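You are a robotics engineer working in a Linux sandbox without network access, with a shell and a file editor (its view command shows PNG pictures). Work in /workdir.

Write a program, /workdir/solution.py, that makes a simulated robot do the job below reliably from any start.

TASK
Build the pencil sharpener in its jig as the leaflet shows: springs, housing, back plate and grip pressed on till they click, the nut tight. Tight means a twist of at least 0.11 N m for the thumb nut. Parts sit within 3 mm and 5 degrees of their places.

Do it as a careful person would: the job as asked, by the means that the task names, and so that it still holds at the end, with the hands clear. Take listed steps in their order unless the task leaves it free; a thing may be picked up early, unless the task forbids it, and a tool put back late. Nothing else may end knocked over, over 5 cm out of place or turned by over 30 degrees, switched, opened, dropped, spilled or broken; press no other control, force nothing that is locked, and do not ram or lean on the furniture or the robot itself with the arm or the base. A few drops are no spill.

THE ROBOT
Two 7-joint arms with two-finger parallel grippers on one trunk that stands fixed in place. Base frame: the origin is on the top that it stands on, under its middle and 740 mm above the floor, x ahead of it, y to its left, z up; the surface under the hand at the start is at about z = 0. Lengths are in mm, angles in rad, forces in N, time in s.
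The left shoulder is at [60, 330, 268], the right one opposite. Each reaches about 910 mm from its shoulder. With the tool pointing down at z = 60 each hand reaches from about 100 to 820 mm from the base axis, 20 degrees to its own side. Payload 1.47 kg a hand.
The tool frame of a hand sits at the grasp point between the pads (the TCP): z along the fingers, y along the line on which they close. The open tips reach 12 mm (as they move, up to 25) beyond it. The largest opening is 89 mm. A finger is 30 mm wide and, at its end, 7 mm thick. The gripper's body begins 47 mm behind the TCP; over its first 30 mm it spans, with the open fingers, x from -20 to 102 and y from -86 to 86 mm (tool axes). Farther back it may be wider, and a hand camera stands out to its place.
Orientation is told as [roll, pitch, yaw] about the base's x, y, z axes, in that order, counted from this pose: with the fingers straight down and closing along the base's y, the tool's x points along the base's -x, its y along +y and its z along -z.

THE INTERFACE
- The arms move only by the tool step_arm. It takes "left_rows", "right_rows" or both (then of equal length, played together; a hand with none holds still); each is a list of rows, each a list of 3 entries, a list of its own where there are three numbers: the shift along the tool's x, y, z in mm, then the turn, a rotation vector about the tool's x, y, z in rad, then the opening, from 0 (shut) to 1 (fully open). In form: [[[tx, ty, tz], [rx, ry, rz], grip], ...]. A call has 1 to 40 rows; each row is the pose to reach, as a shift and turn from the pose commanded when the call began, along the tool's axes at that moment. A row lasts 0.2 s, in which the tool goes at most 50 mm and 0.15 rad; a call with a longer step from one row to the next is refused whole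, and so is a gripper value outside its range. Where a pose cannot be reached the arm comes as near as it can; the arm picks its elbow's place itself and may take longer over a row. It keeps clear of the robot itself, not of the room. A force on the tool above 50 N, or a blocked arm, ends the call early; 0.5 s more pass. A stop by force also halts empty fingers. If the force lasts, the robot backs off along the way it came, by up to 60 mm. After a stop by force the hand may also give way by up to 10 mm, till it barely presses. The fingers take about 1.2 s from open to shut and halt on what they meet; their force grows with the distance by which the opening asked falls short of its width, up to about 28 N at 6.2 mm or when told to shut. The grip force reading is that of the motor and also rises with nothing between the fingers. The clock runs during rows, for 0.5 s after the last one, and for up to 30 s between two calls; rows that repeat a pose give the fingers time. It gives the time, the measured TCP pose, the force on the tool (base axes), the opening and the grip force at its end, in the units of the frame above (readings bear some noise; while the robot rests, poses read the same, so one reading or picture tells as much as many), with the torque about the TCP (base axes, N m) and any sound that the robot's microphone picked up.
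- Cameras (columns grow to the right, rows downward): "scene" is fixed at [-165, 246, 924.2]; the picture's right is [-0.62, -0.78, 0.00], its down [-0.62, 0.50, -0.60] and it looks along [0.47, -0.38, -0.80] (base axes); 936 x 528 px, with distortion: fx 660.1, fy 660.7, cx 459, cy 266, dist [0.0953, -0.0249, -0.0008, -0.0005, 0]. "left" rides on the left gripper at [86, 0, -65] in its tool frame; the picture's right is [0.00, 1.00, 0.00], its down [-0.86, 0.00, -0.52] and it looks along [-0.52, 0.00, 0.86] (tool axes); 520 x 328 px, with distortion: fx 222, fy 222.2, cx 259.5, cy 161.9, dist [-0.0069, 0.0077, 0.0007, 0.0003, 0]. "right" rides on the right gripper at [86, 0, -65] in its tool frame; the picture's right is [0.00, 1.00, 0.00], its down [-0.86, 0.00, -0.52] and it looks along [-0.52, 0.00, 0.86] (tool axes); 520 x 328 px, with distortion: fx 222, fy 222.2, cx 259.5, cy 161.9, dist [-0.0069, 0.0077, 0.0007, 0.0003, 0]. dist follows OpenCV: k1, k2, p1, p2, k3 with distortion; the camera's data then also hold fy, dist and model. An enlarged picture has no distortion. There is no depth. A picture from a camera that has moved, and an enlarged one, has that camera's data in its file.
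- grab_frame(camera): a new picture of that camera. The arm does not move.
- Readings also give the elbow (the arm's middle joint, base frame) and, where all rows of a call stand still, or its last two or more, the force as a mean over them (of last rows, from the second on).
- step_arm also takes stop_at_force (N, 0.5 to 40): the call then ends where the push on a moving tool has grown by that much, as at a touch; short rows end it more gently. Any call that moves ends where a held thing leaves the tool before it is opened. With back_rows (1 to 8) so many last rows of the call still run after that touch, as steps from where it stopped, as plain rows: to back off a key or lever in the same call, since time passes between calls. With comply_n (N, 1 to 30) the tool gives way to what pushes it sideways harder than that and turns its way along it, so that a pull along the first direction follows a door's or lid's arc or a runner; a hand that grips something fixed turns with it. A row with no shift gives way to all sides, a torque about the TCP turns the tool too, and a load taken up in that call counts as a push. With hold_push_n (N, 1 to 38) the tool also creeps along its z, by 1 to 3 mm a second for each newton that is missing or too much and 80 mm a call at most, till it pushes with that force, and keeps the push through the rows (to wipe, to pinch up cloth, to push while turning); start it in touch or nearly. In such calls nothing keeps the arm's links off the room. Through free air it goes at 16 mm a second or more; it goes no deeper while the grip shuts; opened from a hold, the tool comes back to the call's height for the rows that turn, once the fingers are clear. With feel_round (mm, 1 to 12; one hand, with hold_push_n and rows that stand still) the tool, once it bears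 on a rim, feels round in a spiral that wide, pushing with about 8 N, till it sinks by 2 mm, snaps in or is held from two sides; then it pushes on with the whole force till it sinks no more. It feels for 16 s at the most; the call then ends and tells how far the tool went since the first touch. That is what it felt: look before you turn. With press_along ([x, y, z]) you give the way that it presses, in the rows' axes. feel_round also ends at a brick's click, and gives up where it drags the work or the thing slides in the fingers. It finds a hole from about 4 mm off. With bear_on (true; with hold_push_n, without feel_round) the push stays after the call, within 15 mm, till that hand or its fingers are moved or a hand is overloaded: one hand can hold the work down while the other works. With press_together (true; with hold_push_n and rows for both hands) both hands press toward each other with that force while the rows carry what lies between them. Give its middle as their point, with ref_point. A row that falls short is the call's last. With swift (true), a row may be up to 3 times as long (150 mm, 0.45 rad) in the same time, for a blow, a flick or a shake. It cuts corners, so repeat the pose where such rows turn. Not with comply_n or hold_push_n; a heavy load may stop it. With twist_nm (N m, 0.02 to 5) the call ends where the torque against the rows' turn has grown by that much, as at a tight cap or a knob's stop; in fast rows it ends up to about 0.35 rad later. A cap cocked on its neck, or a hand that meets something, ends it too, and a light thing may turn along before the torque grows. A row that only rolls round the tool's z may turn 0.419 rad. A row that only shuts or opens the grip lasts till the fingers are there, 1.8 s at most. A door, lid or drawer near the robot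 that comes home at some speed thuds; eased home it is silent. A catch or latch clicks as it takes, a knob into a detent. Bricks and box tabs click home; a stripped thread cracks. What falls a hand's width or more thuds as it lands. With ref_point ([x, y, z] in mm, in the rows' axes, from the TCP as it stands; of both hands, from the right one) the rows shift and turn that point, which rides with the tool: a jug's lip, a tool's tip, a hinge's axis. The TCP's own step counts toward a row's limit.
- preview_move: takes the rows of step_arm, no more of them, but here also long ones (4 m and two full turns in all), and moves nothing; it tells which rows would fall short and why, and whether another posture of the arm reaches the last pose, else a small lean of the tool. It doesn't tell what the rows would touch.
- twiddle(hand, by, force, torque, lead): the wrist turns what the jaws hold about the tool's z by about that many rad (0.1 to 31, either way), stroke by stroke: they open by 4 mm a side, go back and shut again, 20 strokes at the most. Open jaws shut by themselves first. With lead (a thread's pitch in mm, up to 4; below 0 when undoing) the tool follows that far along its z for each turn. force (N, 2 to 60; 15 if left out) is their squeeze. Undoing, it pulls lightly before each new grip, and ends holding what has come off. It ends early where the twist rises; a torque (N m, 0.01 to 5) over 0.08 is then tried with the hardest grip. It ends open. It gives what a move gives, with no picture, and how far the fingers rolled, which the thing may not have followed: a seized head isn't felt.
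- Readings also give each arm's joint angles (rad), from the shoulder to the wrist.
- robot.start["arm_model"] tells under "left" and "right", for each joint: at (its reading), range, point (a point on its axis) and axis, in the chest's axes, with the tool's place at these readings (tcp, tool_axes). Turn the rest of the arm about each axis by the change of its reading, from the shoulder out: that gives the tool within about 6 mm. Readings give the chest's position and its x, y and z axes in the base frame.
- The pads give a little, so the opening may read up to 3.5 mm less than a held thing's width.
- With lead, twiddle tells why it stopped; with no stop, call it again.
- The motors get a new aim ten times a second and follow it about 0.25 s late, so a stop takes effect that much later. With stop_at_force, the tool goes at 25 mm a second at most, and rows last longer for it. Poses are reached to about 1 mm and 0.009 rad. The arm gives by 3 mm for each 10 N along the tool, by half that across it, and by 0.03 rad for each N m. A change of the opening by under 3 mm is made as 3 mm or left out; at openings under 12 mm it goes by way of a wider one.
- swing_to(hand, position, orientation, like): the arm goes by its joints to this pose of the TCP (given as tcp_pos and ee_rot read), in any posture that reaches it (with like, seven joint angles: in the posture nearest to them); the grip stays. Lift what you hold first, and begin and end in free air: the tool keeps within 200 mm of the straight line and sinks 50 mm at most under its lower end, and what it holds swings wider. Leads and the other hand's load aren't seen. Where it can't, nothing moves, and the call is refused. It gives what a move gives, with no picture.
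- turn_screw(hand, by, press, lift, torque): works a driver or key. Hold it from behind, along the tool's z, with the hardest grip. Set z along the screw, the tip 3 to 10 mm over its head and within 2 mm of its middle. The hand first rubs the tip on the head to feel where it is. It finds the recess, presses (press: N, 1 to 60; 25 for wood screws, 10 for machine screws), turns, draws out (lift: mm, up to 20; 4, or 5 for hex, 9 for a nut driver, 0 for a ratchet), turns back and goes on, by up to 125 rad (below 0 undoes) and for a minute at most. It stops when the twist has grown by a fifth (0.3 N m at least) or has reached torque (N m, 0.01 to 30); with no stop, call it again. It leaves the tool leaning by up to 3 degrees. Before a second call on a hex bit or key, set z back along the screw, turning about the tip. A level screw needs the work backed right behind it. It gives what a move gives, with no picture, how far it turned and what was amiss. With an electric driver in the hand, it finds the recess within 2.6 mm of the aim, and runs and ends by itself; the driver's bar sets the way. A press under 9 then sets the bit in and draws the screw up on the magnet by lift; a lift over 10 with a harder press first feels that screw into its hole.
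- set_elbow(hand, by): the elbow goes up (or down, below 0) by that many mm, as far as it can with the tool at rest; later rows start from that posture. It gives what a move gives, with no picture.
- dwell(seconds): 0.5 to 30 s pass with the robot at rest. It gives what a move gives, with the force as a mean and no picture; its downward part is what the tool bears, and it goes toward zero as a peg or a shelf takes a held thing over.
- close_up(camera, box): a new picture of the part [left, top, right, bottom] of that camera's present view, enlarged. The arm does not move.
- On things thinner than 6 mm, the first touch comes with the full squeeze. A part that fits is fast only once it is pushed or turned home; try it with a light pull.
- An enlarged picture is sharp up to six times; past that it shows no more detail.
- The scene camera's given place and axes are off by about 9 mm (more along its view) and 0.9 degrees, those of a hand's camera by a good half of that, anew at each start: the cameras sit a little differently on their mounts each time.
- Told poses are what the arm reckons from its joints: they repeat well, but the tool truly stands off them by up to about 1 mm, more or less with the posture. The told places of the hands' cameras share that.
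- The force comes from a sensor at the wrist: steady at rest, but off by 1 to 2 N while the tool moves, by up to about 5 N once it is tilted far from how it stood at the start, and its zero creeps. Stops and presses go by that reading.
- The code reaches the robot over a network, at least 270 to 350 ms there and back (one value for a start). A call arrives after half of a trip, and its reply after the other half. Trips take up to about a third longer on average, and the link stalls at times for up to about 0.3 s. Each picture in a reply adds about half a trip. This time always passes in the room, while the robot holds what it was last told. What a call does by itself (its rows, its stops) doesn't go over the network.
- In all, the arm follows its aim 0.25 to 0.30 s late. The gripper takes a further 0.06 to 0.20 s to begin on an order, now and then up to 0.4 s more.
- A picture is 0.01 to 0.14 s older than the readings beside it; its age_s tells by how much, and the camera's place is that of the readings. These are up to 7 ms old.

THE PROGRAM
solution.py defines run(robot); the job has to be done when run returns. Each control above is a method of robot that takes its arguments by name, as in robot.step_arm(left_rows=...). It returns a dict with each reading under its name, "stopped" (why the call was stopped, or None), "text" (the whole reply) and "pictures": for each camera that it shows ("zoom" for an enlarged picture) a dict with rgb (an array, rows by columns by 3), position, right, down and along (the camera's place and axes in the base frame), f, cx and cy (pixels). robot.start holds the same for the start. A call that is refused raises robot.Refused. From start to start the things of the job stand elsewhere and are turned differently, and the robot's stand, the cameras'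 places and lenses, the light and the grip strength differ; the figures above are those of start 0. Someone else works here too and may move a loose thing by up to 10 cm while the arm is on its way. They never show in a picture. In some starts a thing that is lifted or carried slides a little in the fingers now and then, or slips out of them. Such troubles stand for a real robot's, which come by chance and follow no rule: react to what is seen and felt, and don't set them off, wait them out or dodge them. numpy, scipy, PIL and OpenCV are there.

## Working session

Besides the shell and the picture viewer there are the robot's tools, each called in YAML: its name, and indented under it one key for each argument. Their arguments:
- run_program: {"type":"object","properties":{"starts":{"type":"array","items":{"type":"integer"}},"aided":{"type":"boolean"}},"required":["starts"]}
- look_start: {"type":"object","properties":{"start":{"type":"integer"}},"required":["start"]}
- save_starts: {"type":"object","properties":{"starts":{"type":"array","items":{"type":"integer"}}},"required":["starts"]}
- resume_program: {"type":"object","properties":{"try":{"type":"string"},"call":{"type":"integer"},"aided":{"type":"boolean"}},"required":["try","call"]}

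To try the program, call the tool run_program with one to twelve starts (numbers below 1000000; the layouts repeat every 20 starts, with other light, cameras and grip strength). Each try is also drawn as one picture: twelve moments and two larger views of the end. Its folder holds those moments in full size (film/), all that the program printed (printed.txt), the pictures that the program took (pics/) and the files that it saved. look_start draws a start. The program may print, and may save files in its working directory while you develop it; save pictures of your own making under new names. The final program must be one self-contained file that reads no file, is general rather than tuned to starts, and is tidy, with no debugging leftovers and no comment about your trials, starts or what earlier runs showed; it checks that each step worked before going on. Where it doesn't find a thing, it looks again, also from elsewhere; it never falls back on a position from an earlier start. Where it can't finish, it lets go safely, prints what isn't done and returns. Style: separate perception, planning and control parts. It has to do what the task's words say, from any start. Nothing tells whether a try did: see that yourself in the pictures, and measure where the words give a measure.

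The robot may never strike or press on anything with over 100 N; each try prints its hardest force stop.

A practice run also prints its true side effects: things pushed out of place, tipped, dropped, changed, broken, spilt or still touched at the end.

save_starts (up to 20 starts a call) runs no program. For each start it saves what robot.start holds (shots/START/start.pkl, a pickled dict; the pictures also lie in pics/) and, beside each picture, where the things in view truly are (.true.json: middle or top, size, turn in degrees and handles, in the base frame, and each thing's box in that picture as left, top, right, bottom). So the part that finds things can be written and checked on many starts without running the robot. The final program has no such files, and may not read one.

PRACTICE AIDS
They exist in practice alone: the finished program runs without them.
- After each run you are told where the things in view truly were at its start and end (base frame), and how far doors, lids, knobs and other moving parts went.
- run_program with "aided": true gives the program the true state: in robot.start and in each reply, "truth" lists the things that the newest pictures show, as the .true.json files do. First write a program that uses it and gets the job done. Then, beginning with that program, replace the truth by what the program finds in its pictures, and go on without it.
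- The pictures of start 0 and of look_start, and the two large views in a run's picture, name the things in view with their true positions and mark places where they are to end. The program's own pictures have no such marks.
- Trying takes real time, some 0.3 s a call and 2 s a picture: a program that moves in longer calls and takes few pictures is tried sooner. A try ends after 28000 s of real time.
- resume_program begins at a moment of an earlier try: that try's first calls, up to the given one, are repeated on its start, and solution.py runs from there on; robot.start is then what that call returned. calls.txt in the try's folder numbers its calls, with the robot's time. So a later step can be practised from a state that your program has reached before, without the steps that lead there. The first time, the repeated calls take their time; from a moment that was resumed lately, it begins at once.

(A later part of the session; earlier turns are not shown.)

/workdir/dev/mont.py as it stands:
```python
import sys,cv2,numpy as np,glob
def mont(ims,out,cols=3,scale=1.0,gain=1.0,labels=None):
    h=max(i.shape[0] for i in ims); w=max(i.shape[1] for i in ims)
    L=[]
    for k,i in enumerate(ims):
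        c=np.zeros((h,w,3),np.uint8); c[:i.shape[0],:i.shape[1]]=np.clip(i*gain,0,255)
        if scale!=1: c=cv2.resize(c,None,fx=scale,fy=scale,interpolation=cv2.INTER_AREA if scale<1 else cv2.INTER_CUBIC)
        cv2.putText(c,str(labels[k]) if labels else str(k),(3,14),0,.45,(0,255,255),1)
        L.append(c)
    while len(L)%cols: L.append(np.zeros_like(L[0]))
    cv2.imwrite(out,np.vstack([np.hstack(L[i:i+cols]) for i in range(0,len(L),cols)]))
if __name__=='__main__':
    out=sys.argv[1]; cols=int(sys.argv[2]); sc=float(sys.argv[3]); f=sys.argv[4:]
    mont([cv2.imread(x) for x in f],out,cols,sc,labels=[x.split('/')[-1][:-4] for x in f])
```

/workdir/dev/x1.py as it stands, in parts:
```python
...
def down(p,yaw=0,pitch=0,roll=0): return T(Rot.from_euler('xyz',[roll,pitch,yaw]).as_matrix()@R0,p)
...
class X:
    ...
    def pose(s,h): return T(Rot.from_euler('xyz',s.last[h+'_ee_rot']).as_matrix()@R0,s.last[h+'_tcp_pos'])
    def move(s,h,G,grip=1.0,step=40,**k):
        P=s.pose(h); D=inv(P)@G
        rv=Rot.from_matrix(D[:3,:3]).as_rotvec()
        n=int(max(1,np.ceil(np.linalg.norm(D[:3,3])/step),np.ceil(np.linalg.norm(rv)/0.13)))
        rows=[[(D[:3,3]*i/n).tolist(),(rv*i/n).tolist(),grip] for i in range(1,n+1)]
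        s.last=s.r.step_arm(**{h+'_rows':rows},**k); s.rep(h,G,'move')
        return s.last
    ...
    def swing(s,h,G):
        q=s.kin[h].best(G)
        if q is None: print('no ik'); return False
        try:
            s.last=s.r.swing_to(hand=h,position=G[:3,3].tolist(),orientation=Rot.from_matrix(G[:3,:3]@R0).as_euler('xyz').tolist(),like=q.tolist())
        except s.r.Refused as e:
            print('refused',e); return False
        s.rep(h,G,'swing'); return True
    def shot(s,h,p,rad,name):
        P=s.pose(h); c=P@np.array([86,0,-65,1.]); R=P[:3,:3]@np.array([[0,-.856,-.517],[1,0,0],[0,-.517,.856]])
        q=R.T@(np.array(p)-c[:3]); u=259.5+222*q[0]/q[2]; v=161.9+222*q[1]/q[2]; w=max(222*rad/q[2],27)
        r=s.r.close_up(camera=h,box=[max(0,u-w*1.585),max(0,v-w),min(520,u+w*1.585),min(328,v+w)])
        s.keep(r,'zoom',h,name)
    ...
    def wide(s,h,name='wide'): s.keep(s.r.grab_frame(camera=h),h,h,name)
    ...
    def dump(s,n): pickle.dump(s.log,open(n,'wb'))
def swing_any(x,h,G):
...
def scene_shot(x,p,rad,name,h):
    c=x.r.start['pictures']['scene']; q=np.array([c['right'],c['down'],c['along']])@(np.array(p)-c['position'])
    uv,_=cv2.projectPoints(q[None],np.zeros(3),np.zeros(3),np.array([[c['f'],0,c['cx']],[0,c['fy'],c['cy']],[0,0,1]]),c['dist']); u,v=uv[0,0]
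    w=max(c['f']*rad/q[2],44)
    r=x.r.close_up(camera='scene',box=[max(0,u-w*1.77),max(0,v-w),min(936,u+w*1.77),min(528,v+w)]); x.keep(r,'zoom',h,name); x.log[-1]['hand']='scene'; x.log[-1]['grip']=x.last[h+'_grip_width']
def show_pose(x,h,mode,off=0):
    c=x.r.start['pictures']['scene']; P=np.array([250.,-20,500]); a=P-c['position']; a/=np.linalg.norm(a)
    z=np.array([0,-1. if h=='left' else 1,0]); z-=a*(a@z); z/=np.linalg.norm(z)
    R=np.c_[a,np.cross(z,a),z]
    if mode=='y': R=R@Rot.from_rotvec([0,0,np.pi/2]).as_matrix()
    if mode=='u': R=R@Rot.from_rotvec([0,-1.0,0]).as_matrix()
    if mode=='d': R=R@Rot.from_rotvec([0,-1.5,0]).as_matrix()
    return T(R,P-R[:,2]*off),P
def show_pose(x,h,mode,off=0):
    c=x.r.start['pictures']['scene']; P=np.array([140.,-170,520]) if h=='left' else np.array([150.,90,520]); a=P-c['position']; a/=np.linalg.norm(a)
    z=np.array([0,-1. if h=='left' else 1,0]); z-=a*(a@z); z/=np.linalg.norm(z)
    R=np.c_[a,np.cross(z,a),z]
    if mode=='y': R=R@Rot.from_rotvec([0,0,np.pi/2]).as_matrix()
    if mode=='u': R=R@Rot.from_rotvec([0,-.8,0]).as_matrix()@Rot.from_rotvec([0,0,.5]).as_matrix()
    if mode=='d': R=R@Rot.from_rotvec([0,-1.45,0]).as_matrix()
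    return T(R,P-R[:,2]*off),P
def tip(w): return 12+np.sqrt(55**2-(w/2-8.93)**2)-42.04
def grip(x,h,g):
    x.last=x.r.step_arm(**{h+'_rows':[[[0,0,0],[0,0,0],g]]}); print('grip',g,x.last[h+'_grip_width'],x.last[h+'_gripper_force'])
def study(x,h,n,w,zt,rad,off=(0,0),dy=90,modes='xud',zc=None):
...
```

run_program:
  starts: [8]
  aided: true

```text
start 8: the program crashed; ended at 10 s after 5 calls; force stops 1, the hardest at 58 N; side effects: none; picture: runs/007_start8/film.png
truly, at the start (base frame, mm): chuck middle [169.0, -10.0, 23.0], turned -91.0 degrees; front plate middle [211.0, 184.0, 29.0], turned -73.0 degrees; bush middle [147.0, -149.0, 7.0], turned -54.0 degrees; spindle middle [312.0, -240.0, 44.0], turned -79.0 degrees; fluted roller middle [321.0, -291.0, 26.0], turned -79.0 degrees; ring gear middle [137.0, -243.0, 4.0], turned -51.0 degrees; clear drawer middle [173.0, 70.0, 27.0], turned -118.0 degrees; collar middle [253.0, -303.0, 4.0], turned -107.0 degrees; feed spring middle [330.0, -335.0, 27.0], turned -79.0 degrees; feed spring middle [338.0, -379.0, 27.0], turned -79.0 degrees; housing middle [278.0, 280.0, 26.0], turned -88.0 degrees; back plate middle [310.0, 41.0, 6.0], turned -3.0 degrees; crank grip middle [327.0, -499.0, 13.0], turned -56.0 degrees; leaflet middle [524.0, -123.0, 133.0], turned -84.0 degrees; pegged block middle [324.0, -305.0, 12.0], turned -79.0 degrees
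truly, at the end (base frame, mm): chuck middle [169.0, -10.0, 23.0], turned -91.0 degrees; front plate middle [211.0, 184.0, 29.0], turned -73.0 degrees; bush middle [147.0, -149.0, 7.0], turned -54.0 degrees; spindle middle [312.0, -240.0, 44.0], turned -79.0 degrees; fluted roller middle [321.0, -291.0, 26.0], turned -79.0 degrees; ring gear middle [137.0, -243.0, 4.0], turned -51.0 degrees; clear drawer middle [173.0, 70.0, 27.0], turned -118.0 degrees; collar middle [253.0, -303.0, 4.0], turned -107.0 degrees; crank middle [240.0, -436.0, 12.0], turned -98.0 degrees; feed spring middle [330.0, -335.0, 27.0], turned -79.0 degrees; feed spring middle [338.0, -379.0, 27.0], turned -79.0 degrees; housing middle [278.0, 280.0, 26.0], turned -88.0 degrees; back plate middle [310.0, 41.0, 6.0], turned -3.0 degrees; crank grip middle [327.0, -499.0, 13.0], turned -56.0 degrees
left move t 3.5 err [0.  0.  0.5] [0.002 0.    0.   ] None [0.461, -0.682, -0.304, 2.037, -0.192, 1.761, -2.955]
left swing t 7.4 err [  64.  -317.6  -53.6] [ 0.    -0.1   -1.708] stopped (left hand): the force on the tool passed its limit at 58 N (the readings are from after the stop); the commanded pose is now the measured one [-0.237, -0.55, -0.119, 2.039, -0.15, 1.644, -0.782]
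right move t 9.1 err [ 0.6 -0.6 -0.5] [ 0.    -0.002  0.   ] None [-1.117, -0.555, 0.284, 1.965, 0.152, 1.71, 2.29]
Traceback (most recent call last):
  File "solution.py", line 143, in run
    G,P=show_pose(x,h,m)
        ~~~~~~~~~^^^^^^^
  File "solution.py", line 112, in show_pose
    z=np.array([0,-1. if h=='left' else 1,0]); z-=a*(a@z); z/=np.linalg.norm(z)
                                               ^^^^^^^^^^
numpy._core._exceptions._UFuncOutputCastingError: Cannot cast ufunc 'subtract' output from dtype('float64') to dtype('int64') with casting rule 'same_kind'
```

```bash
cd /workdir; cat > dev/ortho.py <<'EOF'
import numpy as np,cv2
def proj(c,P):
    q=(np.asarray(P,float)-c['position'])@np.array([c['right'],c['down'],c['along']]).T
    z=np.maximum(q[...,2],1e-3); x=q[...,0]/z; y=q[...,1]/z
    if 'dist' in c:
        k1,k2,p1,p2,k3=c['dist']; r=x*x+y*y; r0=np.minimum(r,1.8); s=1+k1*r0+k2*r0*r0
        x,y=x*s+2*p1*x*y+p2*(r+2*x*x),y*s+p1*(r+2*y*y)+2*p2*x*y
    return np.stack([c['cx']+c['f']*x,c['cy']+c.get('fy',c['f'])*y],-1)
def ortho(c,x0,x1,y0,y1,s,z=0):
    X,Y=np.meshgrid(np.arange(x1,x0,-s),np.arange(y1,y0,-s),indexing='ij')
    uv=proj(c,np.stack([X,Y,np.full_like(X,z,float)],-1)).astype(np.float32)
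    return cv2.remap(c['rgb'][:,:,::-1],uv[...,0],uv[...,1],cv2.INTER_LINEAR)
EOF
python3 - <<'EOF'
import pickle,sys,cv2,numpy as np
sys.path.insert(0,'dev')
from mont import mont
from ortho import *
L=[]
for s in range(20):
    c=pickle.load(open(f'shots/{s}/start.pkl','rb'))['pictures']['scene']
    o=np.clip(ortho(c,-400,1000,-1000,900,5.)*1.4,0,255).astype(np.uint8)
    for v in range(-1000,1000,250):
        cv2.line(o,(0,int((1000-v)/5)),(500,int((1000-v)/5)),(0,200,0) if v else (0,0,255),1); cv2.line(o,(int((900-v)/5),0),(int((900-v)/5),500),(0,200,0) if v else (0,0,255),1)
    L.append(o)
mont(L,'pics/m.png',5,1)
EOF
```

```text
(no output)
```

View /workdir/pics/m.png

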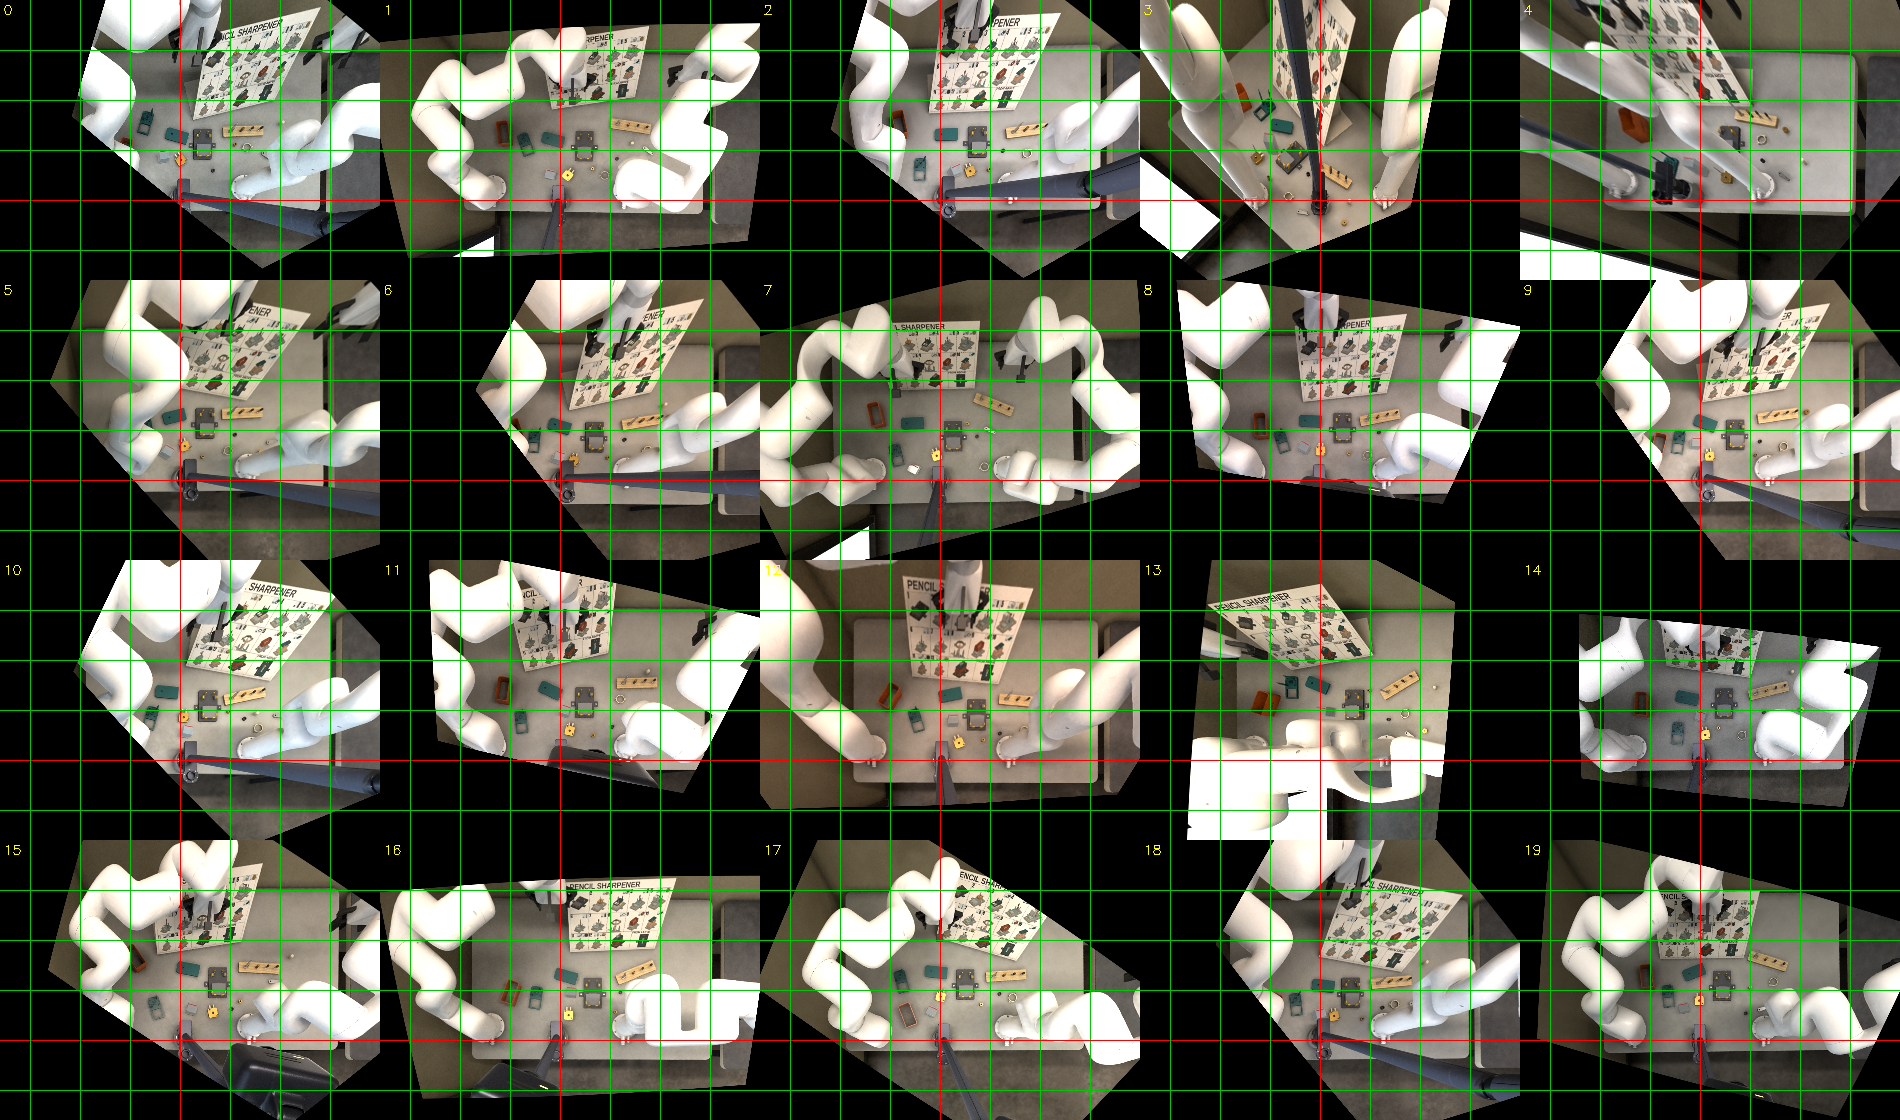

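```bash
cd /workdir; sed -i "s|z=np.array(\[0,-1. if h=='left' else 1,0\])|z=np.array([0,-1. if h=='left' else 1.,0])|" dev/x1.py
cat dev/x1.py > solution.py; cat >> solution.py <<'EOF'
def run(robot):
    x=X(robot)
    x.move('left',down([330,350,420]))
    x.move('right',down([300,-520,420])); x.wide('right'); x.wide('scene')
    h='right'
    try:
        for m in 'xy':
            G,P=show_pose(x,h,m)
            swing_any(x,h,G)
            for g in ([.6,.15] if m=='x' else [0]):
                grip(x,h,g); scene_shot(x,P,42,'fing %.2f'%g,h)
            scene_shot(x,P-G[:3,2]*80,130,'hand',h)
        study(x,h,'feed spring1',11,33,20)
        study(x,h,'fluted roller',12,33,20)
        study(x,h,'spindle',8,70,50,off=(-3.5,0))
        study(x,h,'crank grip',17,17,20)
        study(x,h,'crank',16,1,32)
        x.swing('right',down([300,-560,420]))
        h='left'
        study(x,h,'chuck',46,2,42,off=(0,-8.5))
        study(x,h,'front plate',58,1.5,60,off=(0,-15))
        study(x,h,'housing',58,30,60)
        study(x,h,'back plate',58,4,60)
        study(x,h,'clear drawer',46,35,40)
        study(x,h,'collar',18,2,20)
        study(x,h,'bush',16,6,20)
        study(x,h,'ring gear',42,2,32,dy=0)
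    finally: x.dump('a.pkl')
EOF
```

```text
(no output)
```

run_program:
  starts: [8]
  aided: true

```text
start 8: the program crashed; ended at 199 s after 129 calls; force stops 0; side effects: pressed on wally- with the arm or base; picture: runs/008_start8/film.png
truly, at the start (base frame, mm): chuck middle [169.0, -10.0, 23.0], turned -91.0 degrees; front plate middle [211.0, 184.0, 29.0], turned -73.0 degrees; bush middle [147.0, -149.0, 7.0], turned -54.0 degrees; spindle middle [312.0, -240.0, 44.0], turned -79.0 degrees; fluted roller middle [321.0, -291.0, 26.0], turned -79.0 degrees; ring gear middle [137.0, -243.0, 4.0], turned -51.0 degrees; clear drawer middle [173.0, 70.0, 27.0], turned -118.0 degrees; collar middle [253.0, -303.0, 4.0], turned -107.0 degrees; feed spring middle [330.0, -335.0, 27.0], turned -79.0 degrees; feed spring middle [338.0, -379.0, 27.0], turned -79.0 degrees; housing middle [278.0, 280.0, 26.0], turned -88.0 degrees; back plate middle [310.0, 41.0, 6.0], turned -3.0 degrees; crank grip middle [327.0, -499.0, 13.0], turned -56.0 degrees; leaflet middle [524.0, -123.0, 133.0], turned -84.0 degrees; pegged block middle [324.0, -305.0, 12.0], turned -79.0 degrees
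truly, at the end (base frame, mm): chuck middle [168.0, -11.0, 23.0], turned -91.0 degrees; front plate middle [211.0, 184.0, 29.0], turned -73.0 degrees; bush middle [147.0, -149.0, 7.0], turned -54.0 degrees; spindle middle [313.0, -240.0, 44.0], turned -79.0 degrees; fluted roller middle [322.0, -291.0, 26.0], turned -79.0 degrees; ring gear middle [137.0, -243.0, 4.0], turned -51.0 degrees; clear drawer middle [173.0, 70.0, 27.0], turned -118.0 degrees; collar middle [253.0, -303.0, 4.0], turned -107.0 degrees; crank middle [176.0, -382.0, 12.0], turned -125.0 degrees; feed spring middle [330.0, -335.0, 27.0], turned -79.0 degrees; feed spring middle [338.0, -379.0, 27.0], turned -79.0 degrees; housing middle [278.0, 280.0, 26.0], turned -88.0 degrees; back plate middle [310.0, 41.0, 6.0], turned -3.0 degrees; crank grip middle [328.0, -500.0, 13.0], turned -56.0 degrees
]
left move t 184.6 err [  20.5  -63.9 -170.1] [-0.014  0.006  0.13 ] stopped in row 1 (left hand): the arm was blocked; the commanded pose is now the measured one [0.937, -0.738, 0.068, 2.758, 0.051, 1.136, -2.009]
grip 0 0.0 22.2
left move t 188.3 err [  19.7  -60.5 -123.2] [-0.019  0.006  0.128] stopped in row 3 (left hand): the arm was blocked (forearm on something outside); the commanded pose is now the measured one [0.935, -0.738, 0.066, 2.777, 0.049, 1.122, -2.011]
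left move t 189.4 err [ 20.9 -56.7 140.3] [-0.041  0.006  0.128] stopped in row 2 (left hand): the arm was blocked (forearm on something outside); the commanded pose is now the measured one [0.934, -0.74, 0.072, 2.765, 0.044, 1.157, -2.005]
left swing t 193.2 err [ 0.5  0.8 -0.3] [ 0.001 -0.001 -0.004] None [0.925, -0.51, 0.284, 2.417, 2.496, 0.881, 0.262]
refused it found no way there; nothing moved
refused it found no way there; nothing moved
left swing t 197.1 err [ 184.  -166.   -75.3] [ 0.056  0.961 -0.899] stopped (left hand): the arm was blocked (forearm on something outside); the commanded pose is now the measured one [0.878, -0.773, 0.117, 2.457, 1.018, 1.321, -1.103]
left move t 198.2 err [ 184.9 -168.7 -356.8] [ 0.05   0.985 -0.923] stopped in row 1 (left hand): the arm was blocked; the commanded pose is now the measured one [0.885, -0.771, 0.113, 2.457, 1.037, 1.312, -1.08]
Traceback (most recent call last):
  File "solution.py", line 156, in run
    study(x,h,'front plate',58,1.5,60,off=(0,-15))
    ~~~~~^^^^^^^^^^^^^^^^^^^^^^^^^^^^^^^^^^^^^^^^^
  File "solution.py", line 135, in study
    x.swing(h,down([*c,330],yaw)); x.move(h,down([*c,z+30],yaw),0); x.move(h,down([*c,z+.5],yaw),0,step=8,stop_at_force=8); grip(x,h,g); x.move(h,down([*c,200],yaw),g)
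                                                                    ~~~~~~^^^^^^^^^^^^^^^^^^^^^^^^^^^^^^^^^^^^^^^^^^^^^^^^
  File "solution.py", line 53, in move
    s.last=s.r.step_arm(**{h+'_rows':rows},**k); s.rep(h,G,'move')
           ~~~~~~~~~~~~^^^^^^^^^^^^^^^^^^^^^^^^
Refused: the rows must be a list of 1 to 40 entries
```

```bash
cd /workdir; grep -n -A22 "== chuck" runs/008*/printed.txt | cut -c1-220;  grep -E "==|grip|refused" runs/008*/printed.txt | tr '\n' ';'; python3 - <<'EOF'
import pickle,sys,cv2
sys.path.insert(0,'dev')
from mont import mont
L=pickle.load(open('runs/008_start8/a.pkl','rb'))
print([(i,p['name']) for i,p in enumerate(L)])
Z=[p for p in L if p['hand']=='scene' and p['name']!='wide']
mont([p['rgb'][:,:,::-1] for p in Z[:4]],'pics/m.png',2,1,gain=1.7,labels=[p['name'] for p in Z[:16]])
mont([p['rgb'][40:490,240:700,::-1] for p in Z[5:17]],'pics/m2.png',4,1,gain=1.6,labels=[p['name'] for p in Z[5:]])
EOF
```

```text
84:== chuck
85-left swing t 159.1 err [-0.5  0.3 -0.2] [ 0.002  0.002 -0.001] None [1.258, -0.361, 0.019, 2.484, 0.01, 1.018, -1.887]
86-left move t 161.1 err [-0.2  0.1 -0.1] [ 0.     0.002 -0.001] None [1.25, -0.19, 0.031, 2.62, 0.012, 0.712, -1.885]
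87-left move t 163.1 err [-0.4 -0.2  0.6] [-0.001 -0.005 -0.001] None [1.234, 0.073, 0.047, 2.667, -0.024, 0.401, -1.854]
88-grip 0 46.1 27.3
89-left move t 167.6 err [ 0.3 -0.1 -0.1] [-0.     0.004  0.008] None [1.227, -0.063, 0.056, 2.656, 0.012, 0.552, -1.894]
90-left move t 169.8 err [0.4 0.4 0.3] [-0.002  0.    -0.001] None [1.251, -0.422, 0.026, 2.159, 0.01, 1.405, -1.883]
91-refused it found no way there; nothing moved
92-refused it found no way there; nothing moved
93-refused it found no way there; nothing moved
94-left swing t 171.9 err [-0.7 -0.2 -0.8] [ 0.     0.    -0.001] None [1.251, -0.421, 0.024, 2.155, 0.009, 1.408, -1.885]
95-left move t 174.1 err [-0.2  0.5  0.9] [-0.002 -0.002 -0.001] None [1.222, -0.03, 0.061, 2.662, 0.0, 0.51, -1.874]
96-left move t 176.1 err [ 0.3 -0.2 -0.5] [-0.002 -0.002 -0.001] None [1.216, 0.066, 0.066, 2.669, -0.014, 0.407, -1.861]
97-grip 0.6981981981981982 62.1 0.0
98-left move t 179.3 err [-0.4  1.1 -0.1] [ 0.007 -0.001 -0.001] None [1.251, -0.368, 0.026, 2.492, 0.014, 1.011, -1.888]
99-== front plate
100-left swing t 181.8 err [ 25.9 -78.7 -12.1] [-0.005  0.002  0.161] stopped (left hand): the arm was blocked (forearm on something outside); the commanded pose is now the measured one [0.939, -0.71, 0.093, 2.688, 0.066
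101-left move t 183.4 err [ 21.  -63.9 -83. ] [-0.01   0.006  0.133] stopped in row 3 (left hand): the arm was blocked (forearm on something outside); the commanded pose is now the measured one [0.927, -0.742, 0.079, 2.7
102-left move t 184.6 err [  20.5  -63.9 -170.1] [-0.014  0.006  0.13 ] stopped in row 1 (left hand): the arm was blocked; the commanded pose is now the measured one [0.937, -0.738, 0.068, 2.758, 0.051, 1.136, -2.009]
103-grip 0 0.0 22.2
104-left move t 188.3 err [  19.7  -60.5 -123.2] [-0.019  0.006  0.128] stopped in row 3 (left hand): the arm was blocked (forearm on something outside); the commanded pose is now the measured one [0.935, -0.738, 0.066, 
105-left move t 189.4 err [ 20.9 -56.7 140.3] [-0.041  0.006  0.128] stopped in row 2 (left hand): the arm was blocked (forearm on something outside); the commanded pose is now the measured one [0.934, -0.74, 0.072, 2.76
106-left swing t 193.2 err [ 0.5  0.8 -0.3] [ 0.001 -0.001 -0.004] None [0.925, -0.51, 0.284, 2.417, 2.496, 0.881, 0.262]
grip 0.6 52.8 0.0;grip 0.15 12.8 0.0;grip 0 0.0 22.6;== feed spring1;grip 0 10.9 27.9;refused it found no way there; nothing moved;refused it found no way there; nothing moved;grip 0.30405405405405406 26.9 0.0;== fluted roller;grip 0 12.0 27.7;refused it found no way there; nothing moved;refused it found no way there; nothing moved;grip 0.3153153153153153 28.0 0.0;== spindle;grip 0 5.6 26.6;refused it found no way there; nothing moved;refused it found no way there; nothing moved;refused it found no way there; nothing moved;grip 0.2702702702702703 24.0 0.0;== crank grip;grip 0 16.8 28.4;refused it found no way there; nothing moved;refused it found no way there; nothing moved;refused it found no way there; nothing moved;grip 0.37162162162162166 32.8 0.2;== crank;grip 0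 0.0 22.6;refused it found no way there; nothing moved;refused it found no way there; nothing moved;grip 0.3603603603603604 32.0 0.0;== chuck;grip 0 46.1 27.3;refused it found no way there; nothing moved;refused it found no way there; nothing moved;refused it found no way there; nothing moved;grip 0.6981981981981982 62.1 0.0;== front plate;grip 0 0.0 22.2;refused it found no way there; nothing moved;refused it found no way there; nothing moved;    x.swing(h,down([*c,330],yaw)); x.move(h,down([*c,z+30],yaw),0); x.move(h,down([*c,z+.5],yaw),0,step=8,stop_at_force=8); grip(x,h,g); x.move(h,down([*c,200],yaw),g);    raise Refused(got["refused"]);[(0, 'wide'), (1, 'wide'), (2, 'fing 0.60'), (3, 'fing 0.15'), (4, 'hand'), (5, 'fing 0.00'), (6, 'hand'), (7, 'wide'), (8, 'feed spring1 grasp'), (9, 'feed spring1 x'), (10, 'wide'), (11, 'fluted roller grasp'), (12, 'fluted roller x'), (13, 'wide'), (14, 'spindle grasp'), (15, 'wide'), (16, 'crank grip grasp'), (17, 'wide'), (18, 'crank grasp'), (19, 'crank x'), (20, 'wide'), (21, 'chuck grasp'), (22, 'wide'), (23, 'front plate grasp'), (24, 'front plate x')]
```

View /workdir/pics/m.png

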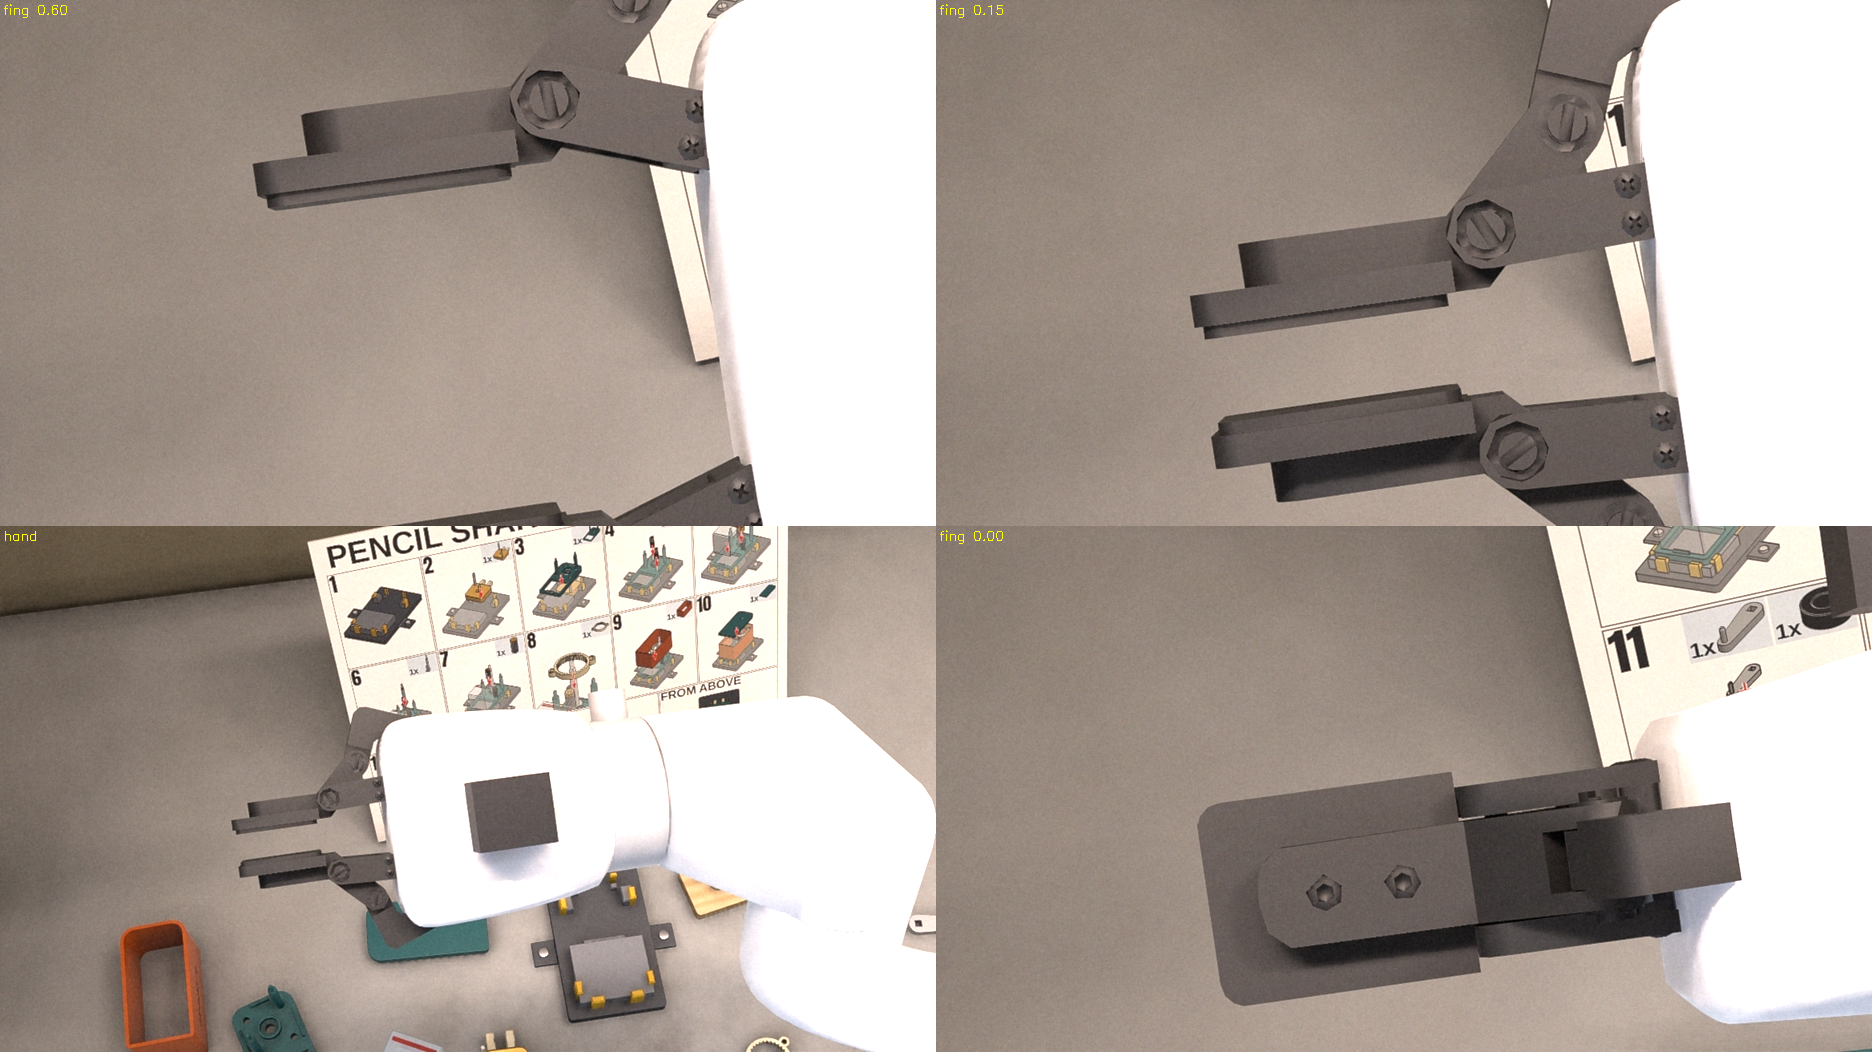

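View /workdir/pics/m2.png

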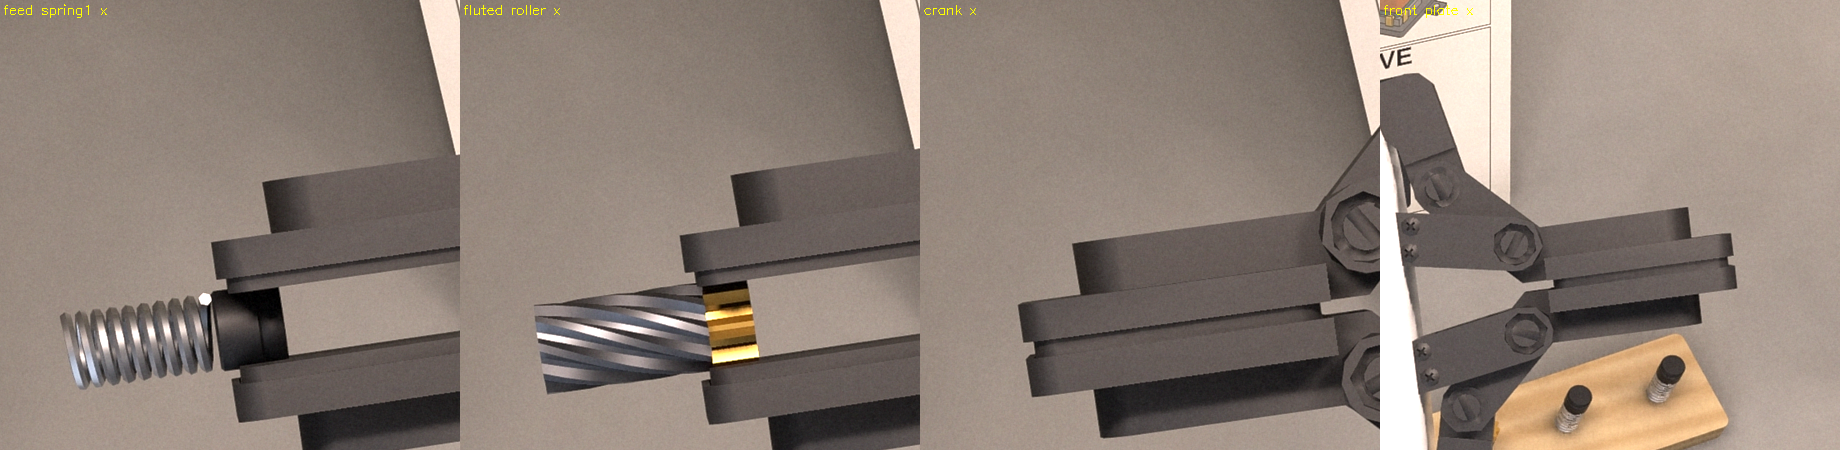

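```bash
cd /workdir
python3 - <<'EOF'
import pickle
L=pickle.load(open('runs/008_start8/a.pkl','rb'))
for i in range(14,21): print(i,L[i]['name'],L[i]['tool'][:3,3],[(t['centre'],t['yaw']) for t in L[i]['truth'] if t['name']=='crank'])
EOF
cat >> dev/x1.py <<'EOF'
def study(x,h,n,w,zt,rad,off=(0,0),dy=90,modes='xud',zc=None):
    print('==',n)
    def where():
        t=x.truth[n]; a=np.radians(t['yaw']); c=np.array(t['centre'][:2])+np.array([[np.cos(a),-np.sin(a)],[np.sin(a),np.cos(a)]])@off
        yaw=a+np.radians(dy); return t,c,(yaw+np.pi/2)%np.pi-np.pi/2
    z=zt+tip(w); g=min(1,(w+16)/88.8)
    for k in range(2):
        t,c,yaw=where()
        if not x.swing(h,down([*c,130],yaw)): return
        x.wide(h)
    t,c,yaw=where()
    x.move(h,down([*c,110],yaw),g); x.move(h,down([*c,z],yaw),g,step=15); grip(x,h,0)
    x.shot(h,t['centre'],rad,n+' grasp')
    x.move(h,down([*c,z+40],yaw),0,step=10); x.move(h,down([*c,250],yaw),0); x.swing(h,down([300,-60,380],0))
    d=z-t['centre'][2]
    G0,P=show_pose(x,h,'x',d)
    if swing_any(x,h,G0):
        scene_shot(x,P,rad,n+' x',h)
        for m in modes[1:]:
            G,P=show_pose(x,h,m,d)
            x.move(h,G,0); Q=x.pose(h); scene_shot(x,Q[:3,3]+Q[:3,2]*d,rad,n+' '+m,h)
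        x.move(h,G0,0)
    x.swing(h,down([300,-60,380],0))
    x.swing(h,down([*c,200],yaw)); x.move(h,down([*c,z+30],yaw),0); x.move(h,down([*c,z+.5],yaw),0,step=8,stop_at_force=8); grip(x,h,g); x.move(h,down([*c,150],yaw),g)
EOF
cat dev/x1.py > solution.py; cat >> solution.py <<'EOF'
def run(robot):
    x=X(robot)
    x.move('left',down([400,350,420]))
    x.move('right',down([300,-520,420])); x.wide('right'); x.wide('scene')
    h='right'
    try:
        study(x,h,'spindle',8,62,50,off=(-3.5,0),dy=90)
        study(x,h,'crank grip',17,17,20)
        study(x,h,'crank',16,1,32)
        study(x,h,'chuck',46,2,42,off=(0,-8.5))
        study(x,h,'back plate',58,4,60)
        study(x,h,'clear drawer',46,35,40)
        study(x,h,'front plate',58,1.5,60,off=(0,-15))
        x.swing('right',down([300,-560,420]))
        h='left'
        study(x,h,'housing',58,30,60)
    finally: x.dump('a.pkl')
EOF
```

```text
14 spindle grasp [ 311.2 -236.7   94.5] [([240.0, -436.0, 12.0], -98.0)]
15 wide [ 327.  -498.9  199.7] [([240.0, -436.0, 12.0], -98.0)]
16 crank grip grasp [ 327.2 -499.3   41.7] [([240.0, -436.0, 12.0], -98.0)]
17 wide [ 240.1 -436.   200.3] [([240.0, -436.0, 12.0], -98.0)]
18 crank grasp [ 241.1 -436.6   25.6] [([176.0, -382.0, 12.0], -125.0)]
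19 crank x [150.2  76.  518.5] [([176.0, -382.0, 12.0], -125.0)]
20 wide [161.   -9.6 200.2] [([176.0, -382.0, 12.0], -125.0)]
```

run_program:
  starts: [8]
  aided: true

```text
start 8: the program ran to its end; ended at 275 s after 155 calls; force stops 1, the hardest at 50 N; side effects: none; picture: runs/009_start8/film.png
truly, at the start (base frame, mm): chuck middle [169.0, -10.0, 23.0], turned -91.0 degrees; front plate middle [211.0, 184.0, 29.0], turned -73.0 degrees; bush middle [147.0, -149.0, 7.0], turned -54.0 degrees; spindle middle [312.0, -240.0, 44.0], turned -79.0 degrees; fluted roller middle [321.0, -291.0, 26.0], turned -79.0 degrees; ring gear middle [137.0, -243.0, 4.0], turned -51.0 degrees; clear drawer middle [173.0, 70.0, 27.0], turned -118.0 degrees; collar middle [253.0, -303.0, 4.0], turned -107.0 degrees; feed spring middle [330.0, -335.0, 27.0], turned -79.0 degrees; feed spring middle [338.0, -379.0, 27.0], turned -79.0 degrees; housing middle [278.0, 280.0, 26.0], turned -88.0 degrees; back plate middle [310.0, 41.0, 6.0], turned -3.0 degrees; crank grip middle [327.0, -499.0, 13.0], turned -56.0 degrees; leaflet middle [524.0, -123.0, 133.0], turned -84.0 degrees; pegged block middle [324.0, -305.0, 12.0], turned -79.0 degrees
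truly, at the end (base frame, mm): chuck middle [169.0, -10.0, 23.0], turned -91.0 degrees; front plate middle [210.0, 184.0, 29.0], turned -73.0 degrees; bush middle [147.0, -149.0, 7.0], turned -54.0 degrees; spindle middle [313.0, -240.0, 44.0], turned -79.0 degrees; fluted roller middle [322.0, -291.0, 26.0], turned -79.0 degrees; ring gear middle [137.0, -243.0, 4.0], turned -51.0 degrees; clear drawer middle [173.0, 70.0, 27.0], turned -118.0 degrees; collar middle [253.0, -303.0, 4.0], turned -107.0 degrees; crank middle [241.0, -438.0, 12.0], turned -98.0 degrees; feed spring middle [330.0, -335.0, 27.0], turned -79.0 degrees; feed spring middle [338.0, -379.0, 27.0], turned -79.0 degrees; housing middle [278.0, 280.0, 26.0], turned -88.0 degrees; back plate middle [310.0, 39.0, 6.0], turned -3.0 degrees; crank grip middle [327.0, -499.0, 13.0], turned -57.0 degrees
, 0.182, 0.051, 1.754, -0.012, 1.206, -2.122]
right swing t 232.2 err [-0.4 -0.5 -0.2] [-0.    -0.002 -0.003] None [0.846, -0.38, -0.002, 1.981, -0.002, 1.539, -2.302]
refused it found no way there; nothing moved
right swing t 233.6 err [-0.5 -0.3 -0.3] [-0.    -0.002 -0.005] None [0.846, -0.379, -0.003, 1.981, -0.002, 1.539, -2.302]
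right swing t 235.3 err [0.2 0.2 0.1] [-0.002 -0.005  0.001] None [1.278, 0.213, 0.035, 1.859, -0.012, 1.065, -2.121]
right move t 236.9 err [ 0.5 -0.6 -0.6] [ 0.     0.005 -0.   ] None [1.283, 0.435, 0.026, 2.005, -0.01, 0.703, -2.124]
right move t 239.0 err [-0.2 -0.1  0.2] [ 0.     0.003 -0.   ] None [1.278, 0.501, 0.031, 2.005, -0.019, 0.637, -2.117]
grip 0.8333333333333334 73.9 0.0
right move t 242.2 err [-0.2 -0.6 -0.5] [ 0.002 -0.002 -0.   ] None [1.244, 0.271, 0.068, 1.93, -0.024, 0.942, -2.112]
right swing t 248.2 err [0.1 0.  0. ] [-0.     0.001  0.003] None [-0.757, -0.436, -0.003, 1.908, -0.002, 1.672, 2.382]
== housing
left swing t 250.5 err [-0.   0.1  0.5] [ 0.    -0.005  0.002] None [0.243, -0.827, -0.019, 2.997, -0.019, 0.969, -2.868]
left swing t 251.9 err [-0.   0.2  0.4] [ 0.    -0.003  0.002] None [0.243, -0.827, -0.021, 2.997, -0.019, 0.969, -2.868]
left move t 254.0 err [ 0.3  0.4 -0.6] [-0.002  0.005  0.002] None [0.246, -0.766, -0.026, 3.025, -0.023, 0.887, -2.868]
left move t 255.6 err [-0.3 -0.8  0.2] [ 0.     0.002 -0.007] None [0.253, -0.506, -0.035, 3.1, -0.033, 0.55, -2.848]
grip 0 57.9 27.3
left move t 259.6 err [ 0.4 -0.1  0.3] [ 0.    -0.002  0.002] None [0.257, -0.707, -0.042, 3.063, -0.04, 0.784, -2.854]
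left move t 261.2 err [-0.2  1.   0.4] [-0.002 -0.002  0.002] None [0.307, -0.932, -0.063, 2.691, -0.052, 1.381, -2.829]
left swing t 264.2 err [-1.1  0.8 -0.5] [ 0.002 -0.    -0.003] None [0.953, -0.056, 0.059, 1.667, 0.005, 1.529, -2.126]
refused it found no way there; nothing moved
left swing t 266.3 err [ 0.3 -0.4 -0.2] [ 0.002 -0.    -0.001] None [0.955, -0.056, 0.061, 1.667, 0.005, 1.529, -2.122]
left swing t 268.6 err [-0.2  0.1  0.2] [0.    0.    0.002] None [0.251, -0.918, -0.023, 2.829, -0.019, 1.23, -2.864]
left move t 270.1 err [ 0.3  0.2 -1. ] [ 0.  0. -0.] None [0.305, -0.67, -0.11, 3.072, -0.101, 0.738, -2.813]
left move t 272.1 err [-0.2 -0.   0.3] [0.    0.    0.002] None [0.305, -0.515, -0.12, 3.101, -0.113, 0.555, -2.81]
grip 0.8333333333333334 73.9 0.1
left move t 275.2 err [ 0.2 -0.2  0.4] [ 0.    -0.003  0.002] None [0.309, -0.869, -0.087, 2.953, -0.077, 1.056, -2.819]
```

```bash
cd /workdir; grep -E "==|grip|refused|stopped" runs/009*/printed.txt | cut -c1-150 | grep -v "grip 0\.[0-9]"; python3 - <<'EOF'
import pickle,sys,cv2
sys.path.insert(0,'dev')
from mont import mont
L=pickle.load(open('runs/009_start8/a.pkl','rb'))
print([(i,p['name']) for i,p in enumerate(L) if p['name']!='wide'])
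Z=[p for p in L if p['name'].endswith('grasp')]
mont([p['rgb'][:,40:480,::-1] for p in Z],'pics/m.png',4,1,gain=1.3,labels=[p['name'] for p in Z[:16]])
EOF
```

```text
== spindle
grip 0 8.0 27.9
refused it found no way there; nothing moved
== crank grip
grip 0 16.8 27.7
refused it found no way there; nothing moved
== crank
right move t 77.5 err [ -1.5  -0.8 -13.7] [ 0.002  0.003 -0.004] stopped in row 6 (right hand): the force on the tool passed its limit at 50 N (the re
grip 0 0.0 22.4
right move t 116.8 err [  0.5  -0.1 -14.1] [0.002 0.    0.   ] stopped in row 4 (right hand): the force on the tool changed by as much as was asked; t
== chuck
grip 0 46.1 27.1
refused it found no way there; nothing moved
== back plate
grip 0 57.9 26.9
refused it found no way there; nothing moved
== clear drawer
grip 0 46.1 27.3
refused it found no way there; nothing moved
== front plate
grip 0 57.9 27.2
refused it found no way there; nothing moved
== housing
grip 0 57.9 27.3
refused it found no way there; nothing moved
[(4, 'spindle grasp'), (7, 'crank grip grasp'), (10, 'crank grasp'), (11, 'crank x'), (12, 'crank u'), (13, 'crank d'), (16, 'chuck grasp'), (19, 'back plate grasp'), (22, 'clear drawer grasp'), (25, 'front plate grasp'), (28, 'housing grasp')]
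```

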